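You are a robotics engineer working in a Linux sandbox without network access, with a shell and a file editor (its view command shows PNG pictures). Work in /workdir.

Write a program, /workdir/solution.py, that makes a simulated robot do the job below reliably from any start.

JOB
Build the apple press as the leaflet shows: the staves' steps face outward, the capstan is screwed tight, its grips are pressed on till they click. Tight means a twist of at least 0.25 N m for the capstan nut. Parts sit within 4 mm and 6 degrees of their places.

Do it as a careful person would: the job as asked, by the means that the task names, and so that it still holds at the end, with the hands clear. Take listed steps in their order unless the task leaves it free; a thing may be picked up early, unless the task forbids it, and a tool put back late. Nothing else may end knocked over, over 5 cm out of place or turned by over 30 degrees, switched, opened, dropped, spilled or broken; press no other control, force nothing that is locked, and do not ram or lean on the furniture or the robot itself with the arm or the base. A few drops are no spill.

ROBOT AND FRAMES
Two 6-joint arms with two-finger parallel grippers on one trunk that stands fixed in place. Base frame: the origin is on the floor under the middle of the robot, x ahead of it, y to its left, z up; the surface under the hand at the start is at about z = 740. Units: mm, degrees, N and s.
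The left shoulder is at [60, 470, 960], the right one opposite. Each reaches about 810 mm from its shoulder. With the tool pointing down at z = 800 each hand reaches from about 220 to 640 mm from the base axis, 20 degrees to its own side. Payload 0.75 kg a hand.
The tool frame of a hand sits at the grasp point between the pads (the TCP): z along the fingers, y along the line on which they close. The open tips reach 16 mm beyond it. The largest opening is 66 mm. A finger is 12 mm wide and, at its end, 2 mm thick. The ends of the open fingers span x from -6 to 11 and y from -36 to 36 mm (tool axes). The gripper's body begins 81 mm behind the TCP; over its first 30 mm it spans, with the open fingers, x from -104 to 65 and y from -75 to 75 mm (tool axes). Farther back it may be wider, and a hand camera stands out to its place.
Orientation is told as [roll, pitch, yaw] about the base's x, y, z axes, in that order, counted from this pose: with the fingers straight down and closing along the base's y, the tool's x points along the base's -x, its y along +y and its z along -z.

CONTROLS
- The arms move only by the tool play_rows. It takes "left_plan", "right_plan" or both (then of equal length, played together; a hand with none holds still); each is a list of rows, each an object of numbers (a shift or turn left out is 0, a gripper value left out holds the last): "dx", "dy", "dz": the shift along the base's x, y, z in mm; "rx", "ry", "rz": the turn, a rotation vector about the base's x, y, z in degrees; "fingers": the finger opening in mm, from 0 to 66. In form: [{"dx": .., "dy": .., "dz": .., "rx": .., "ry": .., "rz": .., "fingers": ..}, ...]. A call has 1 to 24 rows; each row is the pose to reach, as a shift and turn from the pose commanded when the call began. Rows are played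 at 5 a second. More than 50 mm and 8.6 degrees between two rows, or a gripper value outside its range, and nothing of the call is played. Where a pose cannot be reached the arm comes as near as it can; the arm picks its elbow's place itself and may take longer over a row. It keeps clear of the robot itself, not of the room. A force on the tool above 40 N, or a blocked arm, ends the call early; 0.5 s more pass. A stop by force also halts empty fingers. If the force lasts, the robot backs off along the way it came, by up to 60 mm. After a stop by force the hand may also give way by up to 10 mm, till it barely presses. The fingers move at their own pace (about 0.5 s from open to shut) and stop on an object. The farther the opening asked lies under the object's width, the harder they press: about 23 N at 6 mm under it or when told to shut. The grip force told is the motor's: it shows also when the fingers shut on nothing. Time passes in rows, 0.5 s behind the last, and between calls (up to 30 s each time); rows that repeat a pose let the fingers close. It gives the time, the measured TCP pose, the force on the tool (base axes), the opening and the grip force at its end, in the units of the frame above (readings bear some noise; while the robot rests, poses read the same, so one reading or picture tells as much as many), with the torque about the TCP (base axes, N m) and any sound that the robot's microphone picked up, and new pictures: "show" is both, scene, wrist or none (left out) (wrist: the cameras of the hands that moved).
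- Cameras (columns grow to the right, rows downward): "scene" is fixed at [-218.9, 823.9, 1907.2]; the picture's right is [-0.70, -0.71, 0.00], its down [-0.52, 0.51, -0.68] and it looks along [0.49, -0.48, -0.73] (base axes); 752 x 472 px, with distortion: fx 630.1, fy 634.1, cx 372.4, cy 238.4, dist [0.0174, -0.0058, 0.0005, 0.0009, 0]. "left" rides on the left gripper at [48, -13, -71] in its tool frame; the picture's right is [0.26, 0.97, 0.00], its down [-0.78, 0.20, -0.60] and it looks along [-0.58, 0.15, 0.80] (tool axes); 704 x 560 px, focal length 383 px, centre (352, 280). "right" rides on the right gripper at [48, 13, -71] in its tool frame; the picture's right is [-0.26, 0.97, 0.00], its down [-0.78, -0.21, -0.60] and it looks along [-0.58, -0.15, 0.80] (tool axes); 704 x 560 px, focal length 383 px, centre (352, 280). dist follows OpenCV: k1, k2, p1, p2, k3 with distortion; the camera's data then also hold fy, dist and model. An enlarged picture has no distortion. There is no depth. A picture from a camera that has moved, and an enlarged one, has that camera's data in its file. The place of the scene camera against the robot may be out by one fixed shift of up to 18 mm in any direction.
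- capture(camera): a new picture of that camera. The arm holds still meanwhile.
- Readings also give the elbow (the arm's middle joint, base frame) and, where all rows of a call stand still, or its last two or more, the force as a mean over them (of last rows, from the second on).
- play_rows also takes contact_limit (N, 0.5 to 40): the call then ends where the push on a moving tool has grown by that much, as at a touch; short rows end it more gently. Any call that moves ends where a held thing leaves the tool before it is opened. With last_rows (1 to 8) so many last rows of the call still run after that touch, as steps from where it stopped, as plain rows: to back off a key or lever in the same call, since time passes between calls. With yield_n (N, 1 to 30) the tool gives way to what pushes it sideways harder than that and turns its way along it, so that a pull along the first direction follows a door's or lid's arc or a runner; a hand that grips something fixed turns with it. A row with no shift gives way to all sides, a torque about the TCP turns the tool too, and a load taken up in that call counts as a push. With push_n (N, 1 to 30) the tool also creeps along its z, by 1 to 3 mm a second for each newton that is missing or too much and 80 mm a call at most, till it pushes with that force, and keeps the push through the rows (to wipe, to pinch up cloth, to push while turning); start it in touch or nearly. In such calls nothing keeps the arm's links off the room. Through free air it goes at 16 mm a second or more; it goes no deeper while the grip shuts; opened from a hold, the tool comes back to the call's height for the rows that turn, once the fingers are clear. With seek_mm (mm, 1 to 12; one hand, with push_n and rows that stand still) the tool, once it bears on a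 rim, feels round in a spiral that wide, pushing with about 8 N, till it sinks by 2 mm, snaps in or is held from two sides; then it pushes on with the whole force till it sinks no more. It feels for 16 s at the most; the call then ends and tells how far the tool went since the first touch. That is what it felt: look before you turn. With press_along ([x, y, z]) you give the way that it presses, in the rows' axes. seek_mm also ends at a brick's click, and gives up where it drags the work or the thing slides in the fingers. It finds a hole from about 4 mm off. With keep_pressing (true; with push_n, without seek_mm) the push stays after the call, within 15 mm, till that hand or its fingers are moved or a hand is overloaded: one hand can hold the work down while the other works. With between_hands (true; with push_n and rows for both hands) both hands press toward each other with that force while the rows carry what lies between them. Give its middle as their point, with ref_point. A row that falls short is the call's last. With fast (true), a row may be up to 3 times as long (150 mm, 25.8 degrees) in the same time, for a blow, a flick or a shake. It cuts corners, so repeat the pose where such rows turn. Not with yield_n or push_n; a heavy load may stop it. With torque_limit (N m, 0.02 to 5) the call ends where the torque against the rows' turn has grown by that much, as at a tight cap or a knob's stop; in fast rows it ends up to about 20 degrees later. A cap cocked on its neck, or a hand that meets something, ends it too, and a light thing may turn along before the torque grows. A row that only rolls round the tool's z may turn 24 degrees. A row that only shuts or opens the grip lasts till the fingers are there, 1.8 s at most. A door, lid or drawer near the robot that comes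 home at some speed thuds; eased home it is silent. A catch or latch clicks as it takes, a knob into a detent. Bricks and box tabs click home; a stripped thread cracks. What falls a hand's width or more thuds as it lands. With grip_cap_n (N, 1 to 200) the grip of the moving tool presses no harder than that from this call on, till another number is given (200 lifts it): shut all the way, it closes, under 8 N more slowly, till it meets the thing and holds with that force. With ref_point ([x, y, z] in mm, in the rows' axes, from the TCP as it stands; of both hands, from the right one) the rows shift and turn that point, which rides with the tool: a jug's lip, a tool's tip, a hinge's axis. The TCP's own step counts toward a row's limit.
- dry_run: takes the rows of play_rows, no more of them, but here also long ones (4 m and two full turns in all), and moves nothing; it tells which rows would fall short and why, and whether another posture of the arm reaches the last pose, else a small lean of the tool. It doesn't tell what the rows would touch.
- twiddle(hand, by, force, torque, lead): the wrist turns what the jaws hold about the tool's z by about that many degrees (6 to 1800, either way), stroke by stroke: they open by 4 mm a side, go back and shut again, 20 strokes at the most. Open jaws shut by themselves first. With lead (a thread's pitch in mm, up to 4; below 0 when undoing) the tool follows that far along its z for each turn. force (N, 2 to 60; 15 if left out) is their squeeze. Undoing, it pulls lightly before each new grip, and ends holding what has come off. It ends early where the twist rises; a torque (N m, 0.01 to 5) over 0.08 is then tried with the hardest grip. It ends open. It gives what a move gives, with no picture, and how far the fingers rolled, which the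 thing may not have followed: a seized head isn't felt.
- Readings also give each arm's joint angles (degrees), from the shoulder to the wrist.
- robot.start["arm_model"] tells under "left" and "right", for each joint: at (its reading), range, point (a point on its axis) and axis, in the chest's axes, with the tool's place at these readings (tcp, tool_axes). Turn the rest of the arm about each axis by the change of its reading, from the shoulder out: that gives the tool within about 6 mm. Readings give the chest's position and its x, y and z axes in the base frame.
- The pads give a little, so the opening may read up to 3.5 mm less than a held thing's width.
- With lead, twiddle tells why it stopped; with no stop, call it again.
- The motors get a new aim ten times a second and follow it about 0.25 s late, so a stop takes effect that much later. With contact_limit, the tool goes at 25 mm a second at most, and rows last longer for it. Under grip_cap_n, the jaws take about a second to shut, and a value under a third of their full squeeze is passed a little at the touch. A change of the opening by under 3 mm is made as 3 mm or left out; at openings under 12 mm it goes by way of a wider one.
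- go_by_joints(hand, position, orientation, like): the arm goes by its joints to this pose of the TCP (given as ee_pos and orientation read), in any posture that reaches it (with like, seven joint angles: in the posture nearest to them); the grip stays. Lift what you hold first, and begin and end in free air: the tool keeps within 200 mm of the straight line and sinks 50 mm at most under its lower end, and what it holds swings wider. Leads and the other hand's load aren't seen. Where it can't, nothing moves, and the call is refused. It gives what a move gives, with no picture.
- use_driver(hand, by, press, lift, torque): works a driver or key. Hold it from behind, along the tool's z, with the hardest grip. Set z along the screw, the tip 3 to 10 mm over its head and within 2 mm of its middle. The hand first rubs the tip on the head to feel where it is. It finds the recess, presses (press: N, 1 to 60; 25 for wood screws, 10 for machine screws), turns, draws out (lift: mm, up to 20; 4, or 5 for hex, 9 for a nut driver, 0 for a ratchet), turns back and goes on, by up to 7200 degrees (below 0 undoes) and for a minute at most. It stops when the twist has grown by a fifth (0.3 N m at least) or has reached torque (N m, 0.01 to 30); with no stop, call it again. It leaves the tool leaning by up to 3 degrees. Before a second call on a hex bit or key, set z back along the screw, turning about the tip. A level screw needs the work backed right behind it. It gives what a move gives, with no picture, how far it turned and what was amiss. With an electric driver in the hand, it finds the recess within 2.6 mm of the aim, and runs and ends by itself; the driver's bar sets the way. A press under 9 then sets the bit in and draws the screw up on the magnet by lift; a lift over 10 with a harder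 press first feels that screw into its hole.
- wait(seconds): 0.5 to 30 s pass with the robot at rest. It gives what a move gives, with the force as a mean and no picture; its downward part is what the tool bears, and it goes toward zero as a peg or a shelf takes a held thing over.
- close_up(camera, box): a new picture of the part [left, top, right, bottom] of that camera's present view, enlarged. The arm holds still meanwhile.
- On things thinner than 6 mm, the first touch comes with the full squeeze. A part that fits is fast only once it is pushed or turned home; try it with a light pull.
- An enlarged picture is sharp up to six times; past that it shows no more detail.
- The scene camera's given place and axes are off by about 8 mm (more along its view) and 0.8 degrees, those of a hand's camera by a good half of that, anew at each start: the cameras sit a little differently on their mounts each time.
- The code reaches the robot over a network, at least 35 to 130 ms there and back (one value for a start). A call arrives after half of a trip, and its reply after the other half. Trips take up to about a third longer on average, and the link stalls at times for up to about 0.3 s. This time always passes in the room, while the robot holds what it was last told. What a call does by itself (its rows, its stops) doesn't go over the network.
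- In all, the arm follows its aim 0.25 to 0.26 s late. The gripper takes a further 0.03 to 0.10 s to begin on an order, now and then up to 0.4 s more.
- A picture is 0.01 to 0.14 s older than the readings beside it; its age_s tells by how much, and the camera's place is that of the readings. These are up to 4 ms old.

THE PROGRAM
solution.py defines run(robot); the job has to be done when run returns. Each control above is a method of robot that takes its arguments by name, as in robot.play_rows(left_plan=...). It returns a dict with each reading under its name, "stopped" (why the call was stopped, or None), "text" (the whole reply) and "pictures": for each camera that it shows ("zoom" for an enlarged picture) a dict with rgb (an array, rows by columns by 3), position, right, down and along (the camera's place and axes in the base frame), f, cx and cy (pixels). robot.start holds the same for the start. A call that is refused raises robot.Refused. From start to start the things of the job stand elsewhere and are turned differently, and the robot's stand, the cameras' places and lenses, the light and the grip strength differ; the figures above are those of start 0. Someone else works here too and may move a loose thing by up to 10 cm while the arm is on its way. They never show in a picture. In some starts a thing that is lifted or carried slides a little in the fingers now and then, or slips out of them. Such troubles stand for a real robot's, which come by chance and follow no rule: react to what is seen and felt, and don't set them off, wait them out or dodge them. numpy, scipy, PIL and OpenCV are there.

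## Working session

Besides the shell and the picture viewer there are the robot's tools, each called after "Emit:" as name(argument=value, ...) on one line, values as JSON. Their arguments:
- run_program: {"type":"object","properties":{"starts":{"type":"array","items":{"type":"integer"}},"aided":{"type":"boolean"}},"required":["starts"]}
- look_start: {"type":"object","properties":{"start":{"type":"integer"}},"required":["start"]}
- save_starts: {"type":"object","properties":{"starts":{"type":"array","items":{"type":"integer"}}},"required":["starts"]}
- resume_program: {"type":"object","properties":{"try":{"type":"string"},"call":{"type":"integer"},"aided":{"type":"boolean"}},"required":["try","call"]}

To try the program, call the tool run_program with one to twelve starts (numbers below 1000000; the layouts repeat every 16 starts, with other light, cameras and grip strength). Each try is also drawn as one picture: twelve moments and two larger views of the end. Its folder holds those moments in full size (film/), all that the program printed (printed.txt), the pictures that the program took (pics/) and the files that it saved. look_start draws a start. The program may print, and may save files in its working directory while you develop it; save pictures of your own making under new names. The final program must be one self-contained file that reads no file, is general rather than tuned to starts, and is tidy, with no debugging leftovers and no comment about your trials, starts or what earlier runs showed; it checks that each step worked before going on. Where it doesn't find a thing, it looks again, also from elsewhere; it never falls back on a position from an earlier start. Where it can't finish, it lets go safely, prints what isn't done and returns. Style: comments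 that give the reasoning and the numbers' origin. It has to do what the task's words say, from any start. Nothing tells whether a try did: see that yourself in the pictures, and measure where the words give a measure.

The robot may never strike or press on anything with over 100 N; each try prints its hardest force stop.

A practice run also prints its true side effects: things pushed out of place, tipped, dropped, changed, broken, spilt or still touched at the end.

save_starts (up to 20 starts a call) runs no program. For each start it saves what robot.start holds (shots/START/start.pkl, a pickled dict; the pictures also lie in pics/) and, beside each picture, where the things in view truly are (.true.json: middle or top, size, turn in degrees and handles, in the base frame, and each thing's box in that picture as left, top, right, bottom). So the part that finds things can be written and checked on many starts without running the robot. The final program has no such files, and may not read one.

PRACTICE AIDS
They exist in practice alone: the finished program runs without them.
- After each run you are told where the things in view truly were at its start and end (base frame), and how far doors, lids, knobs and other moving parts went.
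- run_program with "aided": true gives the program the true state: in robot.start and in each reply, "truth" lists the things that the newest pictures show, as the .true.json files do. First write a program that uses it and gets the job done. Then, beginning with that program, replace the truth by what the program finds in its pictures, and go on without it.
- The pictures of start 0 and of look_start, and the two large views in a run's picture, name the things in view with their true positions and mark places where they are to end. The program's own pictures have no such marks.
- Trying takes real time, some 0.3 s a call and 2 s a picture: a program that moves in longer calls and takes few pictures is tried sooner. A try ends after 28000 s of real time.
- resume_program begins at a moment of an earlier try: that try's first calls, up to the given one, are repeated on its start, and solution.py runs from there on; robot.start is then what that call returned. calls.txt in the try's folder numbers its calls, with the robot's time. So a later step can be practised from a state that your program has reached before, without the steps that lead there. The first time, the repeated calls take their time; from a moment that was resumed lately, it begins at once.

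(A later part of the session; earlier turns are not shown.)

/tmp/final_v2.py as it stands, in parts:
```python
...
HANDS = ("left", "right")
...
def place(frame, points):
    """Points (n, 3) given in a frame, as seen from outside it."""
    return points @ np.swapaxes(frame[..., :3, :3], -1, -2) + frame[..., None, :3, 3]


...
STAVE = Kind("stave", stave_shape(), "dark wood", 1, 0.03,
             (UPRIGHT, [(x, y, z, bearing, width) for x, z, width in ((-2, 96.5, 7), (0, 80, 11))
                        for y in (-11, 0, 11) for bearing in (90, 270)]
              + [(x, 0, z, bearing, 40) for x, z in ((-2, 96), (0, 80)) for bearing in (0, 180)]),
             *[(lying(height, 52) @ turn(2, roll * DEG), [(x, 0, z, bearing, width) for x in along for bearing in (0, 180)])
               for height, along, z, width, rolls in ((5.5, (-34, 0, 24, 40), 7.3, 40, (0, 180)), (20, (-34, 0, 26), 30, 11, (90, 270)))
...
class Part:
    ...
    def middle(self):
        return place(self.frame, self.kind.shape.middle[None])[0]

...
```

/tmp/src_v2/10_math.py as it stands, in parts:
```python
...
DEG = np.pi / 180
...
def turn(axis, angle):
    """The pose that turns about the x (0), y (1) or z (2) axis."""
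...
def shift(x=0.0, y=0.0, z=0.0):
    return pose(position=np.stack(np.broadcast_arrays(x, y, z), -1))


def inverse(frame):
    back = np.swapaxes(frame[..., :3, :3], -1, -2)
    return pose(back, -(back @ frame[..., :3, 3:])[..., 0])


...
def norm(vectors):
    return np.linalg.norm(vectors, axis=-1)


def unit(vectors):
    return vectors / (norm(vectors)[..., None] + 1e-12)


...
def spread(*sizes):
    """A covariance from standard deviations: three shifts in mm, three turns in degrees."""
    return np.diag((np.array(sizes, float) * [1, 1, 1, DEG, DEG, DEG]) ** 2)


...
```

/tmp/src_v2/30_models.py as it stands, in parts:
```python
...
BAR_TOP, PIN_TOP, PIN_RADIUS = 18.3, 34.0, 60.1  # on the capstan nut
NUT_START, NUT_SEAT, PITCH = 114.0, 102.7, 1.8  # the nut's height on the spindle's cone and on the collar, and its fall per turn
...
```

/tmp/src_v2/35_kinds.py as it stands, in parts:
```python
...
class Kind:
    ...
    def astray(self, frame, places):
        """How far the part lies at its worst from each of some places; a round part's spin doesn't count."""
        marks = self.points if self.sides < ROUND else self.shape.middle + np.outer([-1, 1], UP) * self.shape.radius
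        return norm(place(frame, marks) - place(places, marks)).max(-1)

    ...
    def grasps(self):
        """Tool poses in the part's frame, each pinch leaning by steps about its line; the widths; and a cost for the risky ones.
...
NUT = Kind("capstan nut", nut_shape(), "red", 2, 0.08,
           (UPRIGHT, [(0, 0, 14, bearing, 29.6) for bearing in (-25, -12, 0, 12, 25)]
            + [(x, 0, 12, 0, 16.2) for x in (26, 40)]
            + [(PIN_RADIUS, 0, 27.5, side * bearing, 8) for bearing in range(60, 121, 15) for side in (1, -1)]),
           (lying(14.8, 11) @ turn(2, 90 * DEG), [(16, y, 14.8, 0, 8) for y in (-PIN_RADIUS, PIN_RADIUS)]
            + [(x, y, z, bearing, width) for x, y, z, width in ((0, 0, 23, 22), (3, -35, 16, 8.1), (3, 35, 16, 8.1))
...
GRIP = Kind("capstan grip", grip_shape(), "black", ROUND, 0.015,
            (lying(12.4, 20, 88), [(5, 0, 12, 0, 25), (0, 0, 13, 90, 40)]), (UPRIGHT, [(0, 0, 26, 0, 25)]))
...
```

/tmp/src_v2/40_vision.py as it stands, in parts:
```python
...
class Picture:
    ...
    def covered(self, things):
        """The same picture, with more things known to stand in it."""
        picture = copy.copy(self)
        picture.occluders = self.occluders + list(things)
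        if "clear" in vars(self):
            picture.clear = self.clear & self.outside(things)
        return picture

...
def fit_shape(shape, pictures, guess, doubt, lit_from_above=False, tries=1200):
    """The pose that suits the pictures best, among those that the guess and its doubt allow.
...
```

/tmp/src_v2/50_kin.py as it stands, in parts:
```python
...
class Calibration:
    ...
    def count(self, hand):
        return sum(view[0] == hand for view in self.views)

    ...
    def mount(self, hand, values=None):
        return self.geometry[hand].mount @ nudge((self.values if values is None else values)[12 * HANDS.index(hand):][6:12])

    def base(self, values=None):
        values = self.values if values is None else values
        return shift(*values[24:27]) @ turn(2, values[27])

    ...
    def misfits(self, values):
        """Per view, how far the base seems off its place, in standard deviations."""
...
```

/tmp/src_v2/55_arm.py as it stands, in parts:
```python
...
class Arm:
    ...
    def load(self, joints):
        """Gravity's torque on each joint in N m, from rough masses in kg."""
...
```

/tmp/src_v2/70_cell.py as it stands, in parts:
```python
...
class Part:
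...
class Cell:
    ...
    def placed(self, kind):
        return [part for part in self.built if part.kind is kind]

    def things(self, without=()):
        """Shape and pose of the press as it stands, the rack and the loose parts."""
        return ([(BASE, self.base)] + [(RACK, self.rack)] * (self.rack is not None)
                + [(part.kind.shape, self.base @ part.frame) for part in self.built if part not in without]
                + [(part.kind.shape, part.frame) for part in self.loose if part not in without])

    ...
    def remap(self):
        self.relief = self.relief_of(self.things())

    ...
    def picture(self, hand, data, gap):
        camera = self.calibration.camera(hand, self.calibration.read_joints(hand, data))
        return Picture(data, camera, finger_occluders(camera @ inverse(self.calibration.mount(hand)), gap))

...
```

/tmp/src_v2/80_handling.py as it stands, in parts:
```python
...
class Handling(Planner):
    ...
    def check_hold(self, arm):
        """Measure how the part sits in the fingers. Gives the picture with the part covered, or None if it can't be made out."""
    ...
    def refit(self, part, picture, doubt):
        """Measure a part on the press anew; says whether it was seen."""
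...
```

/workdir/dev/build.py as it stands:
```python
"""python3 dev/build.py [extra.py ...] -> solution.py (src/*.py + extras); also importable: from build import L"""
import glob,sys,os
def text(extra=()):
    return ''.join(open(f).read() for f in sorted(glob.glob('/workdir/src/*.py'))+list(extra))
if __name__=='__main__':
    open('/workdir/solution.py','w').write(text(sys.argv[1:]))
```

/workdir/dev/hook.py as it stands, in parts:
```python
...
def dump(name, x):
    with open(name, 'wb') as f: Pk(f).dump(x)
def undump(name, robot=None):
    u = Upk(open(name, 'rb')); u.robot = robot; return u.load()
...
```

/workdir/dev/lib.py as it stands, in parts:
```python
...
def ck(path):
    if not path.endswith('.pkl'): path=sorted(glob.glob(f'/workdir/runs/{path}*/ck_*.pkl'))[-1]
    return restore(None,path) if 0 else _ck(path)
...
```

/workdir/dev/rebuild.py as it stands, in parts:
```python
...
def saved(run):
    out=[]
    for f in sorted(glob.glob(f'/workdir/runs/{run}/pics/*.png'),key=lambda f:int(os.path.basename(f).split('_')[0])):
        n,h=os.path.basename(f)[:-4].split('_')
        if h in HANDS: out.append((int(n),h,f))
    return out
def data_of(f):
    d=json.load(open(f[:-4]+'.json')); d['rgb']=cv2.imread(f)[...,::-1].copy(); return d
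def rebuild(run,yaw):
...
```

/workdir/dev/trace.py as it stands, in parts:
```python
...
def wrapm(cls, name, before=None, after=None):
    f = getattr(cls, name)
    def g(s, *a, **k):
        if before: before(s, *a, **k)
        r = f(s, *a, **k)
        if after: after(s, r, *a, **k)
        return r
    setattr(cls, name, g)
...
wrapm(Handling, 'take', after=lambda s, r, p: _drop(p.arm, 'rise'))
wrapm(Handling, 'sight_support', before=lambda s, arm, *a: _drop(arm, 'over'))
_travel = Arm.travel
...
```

```bash
cd /workdir; cat > /tmp/e.py <<'E'
from rebuild import *
run='054_start112'
c=ck('/workdir/tmp/ck_s112.pkl'); nut=c.placed(NUT)[0]; nut.frame=shift(z=NUT_SEAT)@turn(2,-130*DEG); c.remap()
S={k:(h,f) for k,h,f in saved(run)}
arm=c.arms['right']
def pic(k,gap=22):
    h,f=S[k]; p=c.picture(h,data_of(f),gap); return p,p.frame@inverse(c.calibration.mount(h))
p,tool=pic(803); guess=shift(z=34)@c.base@nut.frame@shift(PIN_RADIUS,0,BAR_TOP)
g=fit_shape(GRIP.shape,[p.covered(c.things())],guess,spread(6,6,6,6,6,.1),tries=4000); H=inverse(tool)@g.frame
noms=inverse(GRIP.grasps[0]); i=GRIP.astray(H,noms).argmin(); print('nominal',i,noms[i][:3,3],noms[i][:3,2],'\nfit 803',H[:3,3],H[:3,2])
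p,tool=pic(799); g=fit_shape(GRIP.shape,[p],tool@H,spread(5,5,5,5,5,.1),tries=4000); H9=inverse(tool)@g.frame; print('fit 799 wide',H9[:3,3],H9[:3,2],g.share, np.sqrt(np.diag(g.covariance))/U)
sight=unit((H@np.r_[GRIP.shape.middle,1])[:3]-c.calibration.mount('right')[:3,3]); print('sight',sight, 'mount',c.calibration.values[18:24]/U)
arm.held=Part(GRIP,noms[i]); arm.pinched=22
for k in (799,803,808,812,818,823,829,834,840):
    p,tool=pic(k); c.shoot=lambda arm:p
    pc=c.check_hold(arm)
    ok=k>799 and c.refit(nut,pc,spread(2,2,2,1,1,2.5))
    rel=inverse(c.base@nut.frame@shift(PIN_RADIUS,0,BAR_TOP))@tool@arm.held.frame
    print(k,arm.held.frame[:3,3],arm.held.frame[:3,2],ok,nut.frame[:3,3],rel[:3,3])
print(json.load(open(S[803][1][:-4]+'.json')))
E
dev/x /tmp/e.py | tail -28
```

```text
nominal 10 [19.74 -0.   24.75] [-0.85  0.   -0.53] 
fit 803 [23.12  0.47 19.96] [-0.86  0.01 -0.51]
fit 799 wide [23.03  0.34 19.99] [-0.85  0.02 -0.53] 0.7772892474039469 [0.57 0.27 0.09 0.66 1.13 0.1 ]
sight [-0.51 -0.12  0.85] mount [ -2.55  -3.76 -16.31   0.04   0.24   0.24]
799 [22.72  0.34 20.64] [-0.85  0.01 -0.53] False [  0.    0.  102.7] [ 360.5   194.63 -128.94]
803 [22.95  0.39 20.22] [-0.85  0.01 -0.52] True [  1.35   0.39 102.46] [-5.42 -0.84 35.09]
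808 [23.1   0.54 20.  ] [-0.86  0.01 -0.51] True [  1.13   0.2  102.57] [-4.75  1.51 31.84]
812 [23.18  0.54 19.77] [-0.86  0.01 -0.5 ] True [  0.73   0.12 102.51] [-4.49  1.25 28.96]
818 [23.34  0.61 19.42] [-0.87  0.01 -0.49] True [  1.51   0.43 102.35] [-5.03 -0.16 29.3 ]
823 [23.41  0.6  19.27] [-0.87  0.01 -0.49] True [  0.5    0.13 102.44] [-7.22  0.07 27.9 ]
829 [23.45  0.62 19.22] [-0.87  0.01 -0.48] True [  1.45   0.57 102.36] [-4.37  0.68 29.65]
834 [23.51  0.63 19.04] [-0.88  0.   -0.47] True [  1.51   0.75 102.47] [-5.88  0.82 29.8 ]
840 [23.63  0.67 18.8 ] [-0.88  0.   -0.47] True [  0.81  -0.1  102.5 ] [-6.76  1.17 30.49]
{'position': [368.2, 64.8, 977.8], 'right': [-0.414, 0.8716, 0.2625], 'down': [0.0879, -0.2488, 0.9646], 'along': [0.906, 0.4224, 0.0264], 'f': 383.2, 'cx': 352.0, 'cy': 280.0, 'age_s': 0.033}
```

```bash
cd /workdir; cat > /tmp/e.py <<'E'
from rebuild import *
import rebuild as R, io, contextlib
for n in (96,97,98,99,100,103,108,110):
    c=undump('/workdir/tmp/ck_s%d.pkl'%n); v=c.calibration.values; print(n,v[6:12]/U,v[18:24]/U,c.calibration.count('left'),c.calibration.count('right'),v[24:27])
for n in range(111,119):
    with contextlib.redirect_stdout(io.StringIO()): c=R.rebuild('054_start%d'%n,0)
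    v=c.calibration.values; print(n,v[6:12]/U,v[18:24]/U,c.calibration.count('left'),c.calibration.count('right'),v[24:27])
    if n==112: print(v[:6]/DEG,v[12:18]/DEG,norm(c.calibration.misfits(v)),np.sqrt(np.diag(c.calibration.covariance))[18:21])
    c.shots=deque(maxlen=60); dump('/workdir/tmp/ck_s%d_all.pkl'%n,c)
for f in sorted(glob.glob('/workdir/runs/04[245]_*/')):
    k=sorted(glob.glob(f+'ck_*.pkl'))
    if k: c=undump(k[0]); v=c.calibration.values; print(f[-12:],v[6:12]/U,v[18:24]/U,c.calibration.count('left'),c.calibration.count('right'))
E
dev/x /tmp/e.py
```

```text
96 [ 0.93  2.35  7.05 -0.35 -0.12 -0.1 ] [ 2.76 -4.04  3.54 -0.59  0.23  0.18] 9 7 [479.38 146.17 791.6 ]
97 [-4.75  1.99 -1.7  -0.04  0.21  0.15] [-0.18  5.14  0.37 -0.02 -0.07  0.03] 8 8 [485.09  54.89 791.73]
98 [ 3.21 -1.81  0.27  0.04  0.26  0.22] [-3.18  5.08  9.22 -0.15 -0.05  0.02] 9 9 [488.87  44.72 793.01]
99 [ 2.51  1.93  1.31  0.06 -0.09 -0.1 ] [ 2.44 -1.62 -7.91  0.03  0.09  0.07] 9 7 [487.41 149.84 793.3 ]
100 [ 5.95 -0.64  1.33 -0.1   0.05 -0.02] [1.31 0.58 0.51 0.03 0.22 0.15] 9 7 [488.68  49.49 792.11]
103 [ 4.2  -1.22  0.74  0.22  0.17  0.04] [ 1.24  2.45 -0.04  0.2  -0.13 -0.11] 9 9 [482.4  150.89 791.91]
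108 [ 3.12 -3.23  5.68  0.12 -0.14 -0.15] [ 2.98  1.03  1.26 -0.65  0.1   0.  ] 9 7 [534.16  53.86 791.74]
110 [ 4.48 -3.75  3.52  0.45 -0.1  -0.08] [-2.07 -5.47  1.94  0.05 -0.41 -0.26] 9 9 [483.95 150.14 791.88]
111 [  2.24   0.8  -14.14   0.51   0.6    0.44] [-3.65 -1.26 -6.24  0.09 -0.03  0.03] 8 8 [527.69 106.02 792.11]
112 [ 0.93  3.42  6.48 -0.03 -0.24 -0.18] [ -2.54  -3.77 -16.33   0.04   0.24   0.24] 9 9 [479.8  146.78 791.27]
[-1.04 -0.09  0.48  1.54 -0.37  0.41] [ 1.04  0.08  0.35 -3.9   1.3   2.25] [5.09 2.41 4.24 1.15 2.94 3.83 3.73 2.04 1.47 2.1  3.29 1.76 0.96 1.74 2.25 1.95 2.61 3.66] [0.41 0.34 0.28]
113 [ 2.43 -0.5  -0.06 -0.5   0.36  0.2 ] [-0.64  1.41 -7.73  0.07 -0.2  -0.07] 7 9 [485.99  54.97 791.31]
114 [ 0.54  5.31 -2.61  0.11 -0.25 -0.13] [ 2.16 -1.39 -1.15 -0.07 -0.12 -0.09] 9 7 [487.3   44.83 792.17]
115 [ 2.17 -0.28  4.92 -0.04  0.23  0.15] [ 2.73  2.56  7.47 -0.22 -0.41 -0.31] 9 7 [488.29 150.15 793.74]
116 [ 4.19 -5.91  7.33 -0.41  0.12  0.05] [1.62 2.42 3.   0.02 0.03 0.  ] 9 7 [487.33  50.16 792.39]
117 [-3.52 -0.64  7.9  -0.86  0.11  0.13] [-6.25 -2.58  3.83  0.21 -0.25 -0.17] 7 9 [534.77   3.01 791.68]
118 [  3.79  -2.43 -13.42   0.17  -0.2   -0.22] [ 0.18 -0.3   1.44  0.09  0.02 -0.02] 9 8 [480.27 -51.92 791.29]
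042_start49/ [-3.42  0.45 10.4  -0.48  0.05  0.02] [-1.86 -0.64  1.47  0.16 -0.16 -0.03] 7 7
042_start50/ [-0.67 -2.12  0.95  0.39  0.13  0.17] [ 2.36 -2.44 -1.38  0.06  0.19  0.15] 7 7
042_start52/ [ 2.15 -0.48  2.96  0.14 -0.01 -0.02] [ 0.6  -3.64  3.71  0.05  0.23  0.16] 7 7
042_start54/ [-1.83 -3.27  6.    0.02 -0.3  -0.22] [ 5.23 -1.9  -0.66  0.11  0.3   0.13] 7 7
042_start55/ [-1.39  4.07 -2.07 -0.06  0.07  0.03] [ 2.21  3.44 -1.45 -0.39  0.1   0.07] 7 7
042_start58/ [-1.26  1.14  5.98 -0.01 -0.61 -0.37] [-0.14 -1.82 -6.24  0.18 -0.18 -0.18] 7 7
042_start61/ [ 1.99 -1.32 -1.36  0.21 -0.2  -0.1 ] [-0.17  2.    0.9  -0.48  0.41  0.31] 7 7
042_start62/ [2.64 0.96 3.87 0.23 0.14 0.12] [-1.13  1.57 -9.77  0.33  0.12  0.11] 7 7
044_start64/ [ 3.64 -4.1   7.6   0.13  0.08  0.01] [-2.93  0.52  3.09 -0.27  0.04  0.11] 7 7
044_start67/ [-1.13  5.43  5.66  0.25  0.02  0.03] [ 1.59 -0.54 -3.14 -0.04  0.07  0.07] 8 7
044_start70/ [ 4.94 -2.86 -1.98 -0.07 -0.12 -0.18] [-2.67  2.11  6.17 -0.3  -0.61 -0.47] 7 7
044_start72/ [-1.54 -1.32  2.7   0.13  0.43  0.3 ] [-0.04  5.64 -3.31 -0.21 -0.4  -0.3 ] 7 7
044_start73/ [ 0.85 -5.04  3.81  0.04  0.03 -0.04] [ 3.5   3.32  9.41 -0.4  -0.39 -0.27] 7 7
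044_start75/ [-3.25  2.27 -1.5  -0.44  0.07  0.1 ] [ 0.36  5.03  3.7   0.26 -0.04 -0.08] 7 7
044_start77/ [-0.47 -5.69  1.38 -0.22  0.23  0.24] [-3.71  0.82  4.15  0.04 -0.11 -0.02] 7 7
044_start79/ [ 6.18  4.54 -5.08  0.1  -0.18 -0.18] [-2.44  0.6  13.35 -0.16  0.    0.04] 7 7
045_start85/ [ 0.34  4.76 -6.09  0.4   0.06  0.05] [ 3.24  0.15 -3.85 -0.15 -0.11 -0.16] 7 7
045_start86/ [-0.71  2.6   7.03 -0.    0.37  0.25] [-3.55 -3.55 -6.98 -0.13 -0.04 -0.02] 7 7
045_start88/ [ 2.04 -1.61  1.32  0.31  0.22  0.1 ] [ 0.05  6.21 -8.04 -0.25  0.32  0.25] 7 7
045_start89/ [ 2.79 -1.12  4.99  0.18  0.22  0.08] [-1.12  2.01 11.26  0.06 -0.22 -0.1 ] 7 7
045_start90/ [-3.64  3.24  2.97 -0.3  -0.11  0.02] [-0.37 -1.43  3.17 -0.01 -0.08 -0.1 ] 7 7
045_start91/ [-2.54  0.41  3.26  0.52  0.42  0.35] [-2.46  3.2  -1.82  0.03  0.1   0.07] 7 7
045_start93/ [-0.71  4.28  7.56 -0.46 -0.06  0.03] [-1.01 -2.17 -1.75  0.19 -0.07 -0.03] 7 7
045_start95/ [ 1.11 -0.28 -0.18 -0.08 -0.02 -0.01] [ 1.38  0.03  2.12 -0.44  0.35  0.25] 7 7
```

```bash
cd /workdir; cat > dev/r.py <<'E'

def _tr(s, r, arm, picture, support):
    v = s.calibration.values; k = 12 * HANDS.index(arm.hand)
    if not arm.held: return
    tool = picture.frame @ inverse(s.calibration.mount(arm.hand))
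    print('   #%d' % s.robot.n, arm.hand, 'mount', v[k + 6:k + 9], 'base', v[24:27], 'held', arm.held.frame[:3, 3], 'middle', place(tool @ arm.held.frame, arm.held.kind.shape.middle[None])[0],
          [(t['name'][-5:], t['centre'], t['yaw'], t.get('tilt')) for t in s.robot.last.get('truth', []) if t['name'] == arm.held.kind.name and arm.held.kind is not STAVE or 'nut' in t['name'] and support])
wrapm(Handling, 'sight_support', after=_tr)
E
python3 dev/build.py dev/hook.py dev/trace.py dev/r.py; cp /tmp/final_v2.py dev/final_v2.py
```

```text
(no output)
```

Emit:
run_program(starts=[112,111,118], aided=true)

```text
start 112: the program ran to its end; ended at 2064 s after 858 calls; force stops 0; side effects: none; picture: runs/055_start112/film.png
truly, at the start (base frame, mm): strainer plate middle [299.0, 220.0, 747.0], turned 135.0 degrees; pressing board middle [392.0, -161.0, 754.0], turned -76.0 degrees; spacer block middle [314.0, 22.0, 753.0], turned 87.0 degrees; spacer block middle [560.0, -266.0, 753.0], turned 31.0 degrees; thrust collar middle [512.0, -105.0, 744.0], turned 137.0 degrees; stave middle [296.0, 440.0, 798.0], turned -90.0 degrees; stave middle [296.0, 360.0, 798.0], turned -90.0 degrees; stave middle [342.0, 440.0, 798.0], turned -90.0 degrees; stave middle [342.0, 360.0, 798.0], turned -90.0 degrees; stave middle [388.0, 440.0, 798.0], turned -90.0 degrees; stave middle [388.0, 360.0, 798.0], turned -90.0 degrees; stave middle [434.0, 440.0, 798.0], turned -90.0 degrees; stave middle [434.0, 360.0, 798.0], turned -90.0 degrees; basket hoop middle [533.0, 467.0, 748.0], turned -173.0 degrees; capstan nut middle [591.0, 20.0, 757.0], turned -89.0 degrees; capstan grip middle [379.0, -309.0, 753.0], turned 144.0 degrees
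truly, at the end (base frame, mm): strainer plate middle [485.0, 150.0, 799.0], turned -151.0 degrees; pressing board middle [485.0, 151.0, 820.0], turned -125.0 degrees; spacer block middle [485.0, 150.0, 847.0], turned 158.0 degrees; spacer block middle [485.0, 149.0, 873.0], turned 166.0 degrees; thrust collar middle [485.0, 149.0, 890.0], turned -163.0 degrees; stave middle [485.0, 84.0, 844.0], turned 0.0 degrees; stave middle [438.0, 104.0, 844.0], turned -45.0 degrees; stave middle [420.0, 150.0, 845.0], turned -90.0 degrees; stave middle [531.0, 103.0, 845.0], turned 45.0 degrees; stave middle [438.0, 196.0, 844.0], turned -135.0 degrees; stave middle [485.0, 216.0, 844.0], turned 180.0 degrees; stave middle [532.0, 196.0, 844.0], turned 135.0 degrees; stave middle [551.0, 150.0, 845.0], turned 90.0 degrees; basket hoop middle [485.0, 150.0, 889.0], turned -134.0 degrees; capstan nut middle [485.0, 150.0, 912.0], turned -100.0 degrees; capstan grip middle [474.0, 91.0, 934.0], turned -138.0 degrees
.1 -0.7] [-0.3  0.2  0. ]
     refit True [ 11.8  58.6 119.7] yaw -130.2 [0.6 1. ]
checkpoint 854 
== #854 t=2053 cpu=160 centre the basket (1)
     fit sight_base base 0.49/187 [ 0.2 -0.2 -0. ] [-0. -0. -0.]
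     fit refit basket hoop 0.69/396 [0.7 0.2 0. ] [-0.   0.4  0.4]
     refit True [ 0.7  0.2 89. ] yaw 0.4 [0.4 0. ]
checkpoint 856 
The press is built.
                                                                                                                                                                                                                                                                                                                                                                                                                                                                                                                                                                                                                                                                                                                                                                                                                                                                                                                                                                                                                                                                                                                                                                                                                                                                                                                                                                                                                                                                                                                                                                                                                                                                                                                                                                                                                                                                                                                                                                                                                                                                                                                                                                                    
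END left 0 calls 858 cpu 160 MB 659

start 111: the program ran to its end; ended at 2372 s after 973 calls; force stops 1, the hardest at 40 N; side effects: none; picture: runs/055_start111/film.png
truly, at the start (base frame, mm): strainer plate middle [387.0, 144.0, 747.0], turned -79.0 degrees; pressing board middle [396.0, -118.0, 754.0], turned -69.0 degrees; spacer block middle [543.0, -65.0, 753.0], turned -133.0 degrees; spacer block middle [434.0, -360.0, 753.0], turned -155.0 degrees; thrust collar middle [644.0, -51.0, 744.0], turned 81.0 degrees; stave middle [346.0, 390.0, 798.0], turned -90.0 degrees; stave middle [346.0, 310.0, 798.0], turned -90.0 degrees; stave middle [392.0, 390.0, 798.0], turned -90.0 degrees; stave middle [392.0, 310.0, 798.0], turned -90.0 degrees; stave middle [438.0, 390.0, 798.0], turned -90.0 degrees; stave middle [438.0, 310.0, 798.0], turned -90.0 degrees; stave middle [484.0, 390.0, 798.0], turned -90.0 degrees; stave middle [484.0, 310.0, 798.0], turned -90.0 degrees; basket hoop middle [660.0, 455.0, 748.0], turned 94.0 degrees; capstan nut middle [584.0, -325.0, 757.0], turned 117.0 degrees; capstan grip middle [441.0, -236.0, 753.0], turned 122.0 degrees
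truly, at the end (base frame, mm): pressing board middle [536.0, 100.0, 820.0], turned -129.0 degrees; spacer block middle [536.0, 100.0, 873.0], turned -169.0 degrees; spacer block middle [535.0, 100.0, 847.0], turned 119.0 degrees; thrust collar middle [536.0, 99.0, 890.0], turned -170.0 degrees; stave middle [489.0, 53.0, 845.0], turned -45.0 degrees; stave middle [582.0, 53.0, 844.0], turned 45.0 degrees; stave middle [601.0, 100.0, 844.0], turned 90.0 degrees; stave middle [535.0, 34.0, 844.0], turned 0.0 degrees; stave middle [469.0, 100.0, 844.0], turned -90.0 degrees; stave middle [536.0, 165.0, 845.0], turned -180.0 degrees; stave middle [582.0, 146.0, 845.0], turned 135.0 degrees; stave middle [489.0, 147.0, 845.0], turned -135.0 degrees; basket hoop middle [535.0, 99.0, 889.0], turned 45.0 degrees; capstan nut middle [535.0, 100.0, 912.0], turned -39.0 degrees; capstan grip middle [489.0, 138.0, 934.0], turned -157.0 degrees; capstan grip middle [582.0, 62.0, 934.0], turned -133.0 degrees
0.3 -1. ] [ 0.1 -0.3  0. ]
     refit True [ 48.5 -38.  120.4] yaw 50.5 [0.  0.2]
checkpoint 969 
== #969 t=2361 cpu=145 centre the basket (1)
     fit sight_base base 0.63/91 [0.1 0.5 0.1] [-0.  0. -0.]
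     fit refit basket hoop 0.65/383 [ 1.2 -0.5 -0.7] [-0.2  0.2  0.2]
     refit True [ 1.2 -0.5 88.3] yaw -44.8 [0.2 0.2]
checkpoint 971 
The press is built.
                                                                                                                                                                                                                                                                                                                                                                                                                                                                                                                                                                                                                                                                                                                                                                                                                                                                                                                                                                                                                                                                                                                                                                                                                                                                                                                                                                                                                                                                                                                                                                                                                                                                                                                                                                                                                                                                                                                                                                                                                                                                                                                                                                                    
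END left 0 calls 973 cpu 146 MB 604

start 118: the program ran to its end; ended at 1977 s after 776 calls; force stops 0; side effects: none; picture: runs/055_start118/film.png
truly, at the start (base frame, mm): strainer plate middle [341.0, -224.0, 747.0], turned 20.0 degrees; pressing board middle [488.0, -385.0, 754.0], turned 179.0 degrees; spacer block middle [494.0, -255.0, 753.0], turned -107.0 degrees; spacer block middle [356.0, -2.0, 753.0], turned -84.0 degrees; thrust collar middle [645.0, -301.0, 744.0], turned 62.0 degrees; stave middle [296.0, 240.0, 798.0], turned -90.0 degrees; stave middle [296.0, 160.0, 798.0], turned -90.0 degrees; stave middle [342.0, 240.0, 798.0], turned -90.0 degrees; stave middle [342.0, 160.0, 798.0], turned -90.0 degrees; stave middle [388.0, 240.0, 798.0], turned -90.0 degrees; stave middle [388.0, 160.0, 798.0], turned -90.0 degrees; stave middle [434.0, 240.0, 798.0], turned -90.0 degrees; stave middle [434.0, 160.0, 798.0], turned -90.0 degrees; basket hoop middle [543.0, 311.0, 748.0], turned 176.0 degrees; capstan nut middle [601.0, -168.0, 757.0], turned 62.0 degrees; capstan grip middle [721.0, -253.0, 753.0], turned 148.0 degrees
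truly, at the end (base frame, mm): pressing board middle [484.0, -51.0, 820.0], turned -77.0 degrees; spacer block middle [485.0, -51.0, 847.0], turned -136.0 degrees; spacer block middle [485.0, -49.0, 873.0], turned -24.0 degrees; thrust collar middle [485.0, -50.0, 890.0], turned 107.0 degrees; stave middle [551.0, -51.0, 844.0], turned 90.0 degrees; stave middle [438.0, -4.0, 844.0], turned -135.0 degrees; stave middle [485.0, 16.0, 844.0], turned 180.0 degrees; stave middle [419.0, -50.0, 845.0], turned -90.0 degrees; stave middle [532.0, -3.0, 844.0], turned 135.0 degrees; stave middle [531.0, -97.0, 845.0], turned 45.0 degrees; stave middle [485.0, -116.0, 845.0], turned 0.0 degrees; stave middle [438.0, -97.0, 845.0], turned -46.0 degrees; basket hoop middle [485.0, -49.0, 889.0], turned 180.0 degrees; capstan nut middle [485.0, -50.0, 912.0], turned 35.0 degrees; capstan grip middle [534.0, -16.0, 934.0], turned 176.0 degrees; capstan grip middle [436.0, -85.0, 934.0], turned -86.0 degrees
-0.6] [ 0.1 -0.9 -0. ]
     refit True [ 50.   35.4 121.3] yaw 3.8 [-1.  -0.5]
checkpoint 772 
== #772 t=1965 cpu=155 centre the basket (1)
     fit sight_base base 0.68/144 [ 0.  -0.1 -0.1] [ 0. -0.  0.]
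     fit refit basket hoop 0.77/420 [ 0.1  1.3 -0.4] [-0.   0.1  0.1]
     refit True [ 0.1  1.3 88.6] yaw 45.1 [0.1 0. ]
checkpoint 774 
The press is built.
                                                                                                                                                                                                                                                                                                                                                                                                                                                                                                                                                                                                                                                                                                                                                                                                                                                                                                                                                                                                                                                                                                                                                                                                                                                                                                                                                                                                                                                                                                                                                                                                                                                                                                                                                                                                                                                                                                                                                                                                                                                                                                                                                                                    
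END left 0 calls 776 cpu 156 MB 581
```

```bash
cd /workdir; cp dev/final_v2.py solution.py; awk '/put a grip/{f=1} f' runs/055_start112/printed.txt | grep -v '^ *$' | cut -c1-250 | head -120
```

```text
== #667 t=1640 cpu=138 put a grip on the capstan (5)
  #667 plan capstan grip right final 1.7 w 25 at [ 356. -300.  750.] lean 30/58
     fit measure capstan grip 0.70/111 [-0.1  0.4 -1.5] [ 0.   0.  -0.3]
     fit measure capstan grip 0.40/111 [-0.7  0.8  0.6] [0.  0.  1.7]
     fit approach capstan grip 0.78/116 [-0.3  0.1 -1.4] [-0.  -0.   0.1]
  #678 play_rows stopped in row 8 (right hand): the held thing left the tool; the commanded pose is now the measured one []
Trying to put a grip on the capstan: the right arm was stopped: stopped in row 8 (right hand): the held thing left the tool; the commanded pose is now the measured one.
checkpoint 678 trouble
== #681 t=1669 cpu=139 put a grip on the capstan (5)
  #681 SEARCH capstan grip (110, 220) [ 359. -299.  784.]
     plaus 0.57  0.52/453 3 [ 354. -306.  749.] [-1.    0.    0.04]
     plaus 0.56  0.51/458 3 [ 355. -305.  749.] [-1.    0.    0.03]
     plaus 0.55  0.51/451 3 [ 353. -306.  748.] [-1.    0.    0.04]
  #691 SEARCHED True [ 354.5 -305.8  748.7] [-1.    0.    0.04] cpu 144
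  #691 plan capstan grip right final 1.5 w 25 at [ 354. -306.  749.] lean 10/78
     fit measure capstan grip 0.63/170 [ 0.9  0.2 -2.3] [0. 0. 0.]
     fit measure capstan grip 0.51/130 [-3.9  2.8 -0.4] [-0.  -0.  -3.3]
     fit approach capstan grip 0.70/170 [-0.2  0.5  0.1] [-0.  -0.1  0.1]
     fit check_hold capstan grip 0.64/169 [-1.1  0.1  1.9] [-0.1 -0.1  0.6]
    #701 taken gap 23.6
     fit check_hold capstan grip 0.84/170 [-3.9 -1.  -0.5] [-0.  -0.8 -0.2]
     fit refit capstan nut 0.79/133 [ 1.4  0.5 -0.5] [-0.1  0.1  1. ]
     refit True [  1.4   0.5 102.2] yaw 88.7 [0.1 0.1]
   #705 right mount [ -2.27  -4.31 -15.59] base [480.81 147.39 790.83] held [26.52  0.39 11.32] middle [477.89  89.15 966.61] [('n nut', [485.0, 150.0, 912.0], -92.0, 0), (' grip', [480.0, 91.0, 968.0], -129.0, 1)]
     fit check_hold capstan grip 0.85/167 [-0.5 -0.2 -0.1] [-0.2 -0.  -0.2]
     fit refit capstan nut 0.74/152 [ 1.4  0.7 -0.4] [-0.1  0.2  0.1]
     refit True [  1.4   0.8 102.3] yaw 88.8 [0.2 0.1]
   #707 right mount [ -2.27  -4.31 -15.59] base [480.81 147.39 790.83] held [26.69  0.47 10.88] middle [484.16  89.08 962.89] [('n nut', [485.0, 150.0, 912.0], -92.0, 0), (' grip', [487.0, 91.0, 964.0], -128.0, 1)]
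     fit check_hold capstan grip 0.88/171 [-0.5 -0.2 -0. ] [-0.3  0.6 -0.1]
     fit refit capstan nut 0.76/161 [ 1.6  0.6 -0.3] [-0.   0.2 -0. ]
     refit True [  1.5   0.6 102.4] yaw 88.7 [0.2 0. ]
   #714 right mount [ -2.27  -4.31 -15.59] base [480.81 147.39 790.83] held [26.83  0.53 10.4 ] middle [485.88  90.26 961.31] [('n nut', [485.0, 150.0, 912.0], -92.0, 0), (' grip', [488.0, 92.0, 963.0], -128.0, 1)]
     fit check_hold capstan grip 0.90/169 [0. 0. 0.] [-0.   0.1 -0.1]
     fit refit capstan nut 0.74/159 [ 1.3  0.5 -0.1] [-0.1  0.  -0.2]
     refit True [  1.3   0.5 102.6] yaw 88.5 [0.  0.1]
   #720 right mount [ -2.27  -4.31 -15.59] base [480.81 147.39 790.83] held [26.78  0.53 10.4 ] middle [485.49  89.95 961.51] [('n nut', [485.0, 150.0, 912.0], -92.0, 0), (' grip', [488.0, 92.0, 963.0], -128.0, 1)]
     fit check_hold capstan grip 0.90/169 [-0. -0.  0.] [-0.   0.1  0. ]
     fit refit capstan nut 0.73/153 [ 1.3  0.5 -0.2] [-0.1  0.3 -0.2]
     refit True [  1.3   0.5 102.5] yaw 88.4 [0.3 0.1]
   #728 right mount [ -2.27  -4.31 -15.59] base [480.81 147.39 790.83] held [26.76  0.55 10.35] middle [484.3   90.14 962.62] [('n nut', [485.0, 150.0, 912.0], -92.0, 0), (' grip', [487.0, 92.0, 964.0], -127.0, 1)]
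     fit check_hold capstan grip 0.91/176 [-0.2 -0.1  0. ] [-0.3  0.6 -0.1]
     fit refit capstan nut 0.71/152 [ 1.5  0.4 -0.1] [-0.1 -0.2  0.3]
     refit True [  1.5   0.4 102.6] yaw 88.7 [-0.2  0.1]
   #733 right mount [ -2.27  -4.31 -15.59] base [480.81 147.39 790.83] held [26.78  0.54 10.1 ] middle [485.52  88.39 960.52] [('n nut', [485.0, 150.0, 912.0], -92.0, 0), (' grip', [488.0, 91.0, 961.0], -128.0, 2)]
     fit check_hold capstan grip 0.90/177 [-0.2  0.1  0. ] [ 0.   0.2 -0. ]
     fit refit capstan nut 0.75/129 [ 1.4  0.5 -0.2] [-0.1 -0.2 -0.1]
     refit True [  1.4   0.5 102.5] yaw 88.6 [-0.2  0.1]
   #741 right mount [ -2.27  -4.31 -15.59] base [480.81 147.39 790.83] held [26.8   0.68  9.94] middle [484.64  89.38 962.17] [('n nut', [485.0, 150.0, 912.0], -92.0, 0), (' grip', [487.0, 91.0, 963.0], -127.0, 0)]
     fit check_hold capstan grip 0.88/176 [-0.  -0.1  0.1] [-0.1  0.3  0.1]
     fit refit capstan nut 0.70/132 [ 1.6  0.6 -0.3] [-0.1 -0.2  0.1]
     refit True [  1.6   0.6 102.4] yaw 88.7 [-0.2  0.1]
   #749 right mount [ -2.27  -4.31 -15.59] base [480.81 147.39 790.83] held [26.74  0.61  9.87] middle [484.94  89.15 962.11] [('n nut', [485.0, 150.0, 912.0], -92.0, 0), (' grip', [487.0, 91.0, 963.0], -127.0, 1)]
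     fit check_hold capstan grip 0.88/178 [-0.2 -0.1  0. ] [-0.1  0.4 -0.1]
     fit refit capstan nut 0.73/122 [ 1.6  0.4 -0.3] [-0.2 -0.4  0. ]
     refit True [  1.6   0.5 102.4] yaw 88.7 [-0.4  0.1]
   #757 right mount [ -2.27  -4.31 -15.59] base [480.81 147.39 790.83] held [26.75  0.62  9.69] middle [484.89  89.76 962.56] [('n nut', [485.0, 150.0, 912.0], -92.0, 0), (' grip', [487.0, 92.0, 964.0], -127.0, 1)]
    #764 down [-0.5  0.7  4. ] gap 23.2
     fit refit capstan grip 0.91/65 [-0.3 -0.2  1.8] [0.5 0.1 0. ]
     refit True [ -0.1 -59.8 122.7] yaw 28.7 [-0.3 -0.3]
checkpoint 767 
== #767 t=1837 cpu=150 press the grip on till it clicks (5)
     push [-0. -0. -8.] [5.8, -5.3, 9.5] [483.5  86.1 955.2] Counter()
     push [ -0.  -0. -14.] [-6.5, 5.8, 7.0] [483.   87.3 955.1] Counter()
     push [ -0.  -0. -20.] [-2.1, 1.7, 12.7] [482.5  88.4 954.7] Counter()
  #779 play_rows None ['heard: snap']
     push [ -0.  -0. -26.] [4.3, -3.8, 18.6] [481.6  88.5 953.9] Counter({'snap': 1})
checkpoint 780 
== #780 t=1874 cpu=150 put a grip on the capstan (4)
  #780 plan capstan grip right RELAY>[389. -50.] [-0.9 -0.5  0. ] 4.7 w 40 at [433. -23. 750.] lean 25/5
     fit measure capstan grip 0.76/113 [-0.6  2.1 -1.5] [-0.   0.   0.4]
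     fit measure capstan grip 0.46/127 [-1.3  2.6 -1.7] [-0.  -0.1  1.6]
     fit approach capstan grip 0.78/113 [-0.3  0.2 -0.1] [-0.  -0.  -0.1]
     fit check_hold capstan grip 0.31/94 [-0.5 -2.2 -0.3] [ 0.  -0.2 -0.3]
     fit check_hold capstan grip 0.81/101 [-0.9 -7.1  3.5] [1.1 0.1 0.2]
    #792 taken gap 39.2
     fit check_hold capstan grip 0.79/96 [ 0.1 -0.2 -0.5] [-0.1 -0.1  0.2]
  #801 plan capstan grip left final 1.9 w 25 at [390. -46. 751.] lean 20/68
     fit measure capstan grip 0.84/112 [-1.3 -0.5  0.4] [ 0.   0.3 -1.2]
     fit measure capstan grip 0.43/113 [-0.1 -0.2 -0.1] [ 0.   0.  -0.8]
     fit approach capstan grip 0.76/113 [ 0.1 -0.2  0.1] [ 0.1  0.4 -0.1]
     fit check_hold capstan grip 0.80/90 [ 1.1  0.  -1. ] [0.1 1.3 0.4]
    #815 taken gap 23.2
     fit check_hold capstan grip 0.73/101 [-0.  -1.   0.6] [-0.9  0.1 -0. ]
     fit refit capstan nut 0.73/166 [0.5 0.  0.6] [-0.2  0.1 -0.8]
     refit True [  0.5   0.  103.3] yaw 88.0 [0.1 0.2]
   #819 left mount [0.18 3.16 7.03] base [480.81 147.39 790.83] held [20.48 -0.02 22.42] middle [484.95 208.13 963.49] [('n nut', [485.0, 150.0, 912.0], -92.0, 0), (' grip', [483.0, 90.0, 934.0], -130.0, 0), (' grip', [488.0, 212.0, 965.0], 65.0, 1)]
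    #826 down [-0.4 -0.5  0.7] gap 23.2
     fit refit capstan grip 0.89/67 [ 0.5 -0.8  1.5] [ 0.2 -0.4  0. ]
     refit True [  3.1  59.3 122.9] yaw -122.0 [-0.4  0.1]
checkpoint 829 
== #829 t=1998 cpu=158 press the grip on till it clicks (4)
     push [-0. -0. -8.] [3.5, -3.6, 7.7] [484.2 207.  954.5] Counter({'snap': 1})
     push [ -0.  -0. -14.] [4.8, -2.8, 11.7] [484.  207.3 954.3] Counter({'snap': 1})
     push [ -0.  -0. -20.] [-0.4, -0.8, 11.8] [483.2 207.5 953.9] Counter({'snap': 1})
     push [ -0.  -0. -26.] [5.6, -3.9, 19.3] [482.3 207.4 953.7] Counter({'snap': 1})
  #839 play_rows None ['heard: snap']
     push [ -0.  -0. -32.] [8.1, -4.4, 24.8] [481.8 207.6 953.1] Counter({'snap': 2})
checkpoint 840 
== #840 t=2025 cpu=159 try the nut with the grips on (3)
     push [0. 0. 0.] [1.3, -0.8, 0.7] [474.3 204.9 941.5] Counter({'snap': 2})
    #850 wind True
checkpoint 852 
== #852 t=2050 cpu=159 see that the grips are still on (2)
     fit refit capstan nut 0.66/192 [0.5 0.4 0.1] [-0.6  0.4 -8.2]
     refit True [  0.5   0.4 102.8] yaw 79.8 [0.4 0.6]
     fit refit capstan grip 0.78/136 [ 0.4 -1.1 -1.1] [ 0.5 -0.8  0. ]
     refit True [ -9.6 -59.6 120.7] yaw 19.8 [-0.4  0.1]
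     fit refit capstan grip 0.77/115 [ 0.6 -1.1 -0.7] [-0.3  0.2  0. ]
     refit True [ 11.8  58.6 119.7] yaw -130.2 [0.6 1. ]
checkpoint 854 
== #854 t=2053 cpu=160 centre the basket (1)
     fit sight_base base 0.49/187 [ 0.2 -0.2 -0. ] [-0. -0. -0.]
     fit refit basket hoop 0.69/396 [0.7 0.2 0. ] [-0.   0.4  0.4]
     refit True [ 0.7  0.2 89. ] yaw 0.4 [0.4 0. ]
checkpoint 856 
The press is built.
END left 0 calls 858 cpu 160 MB 659
```

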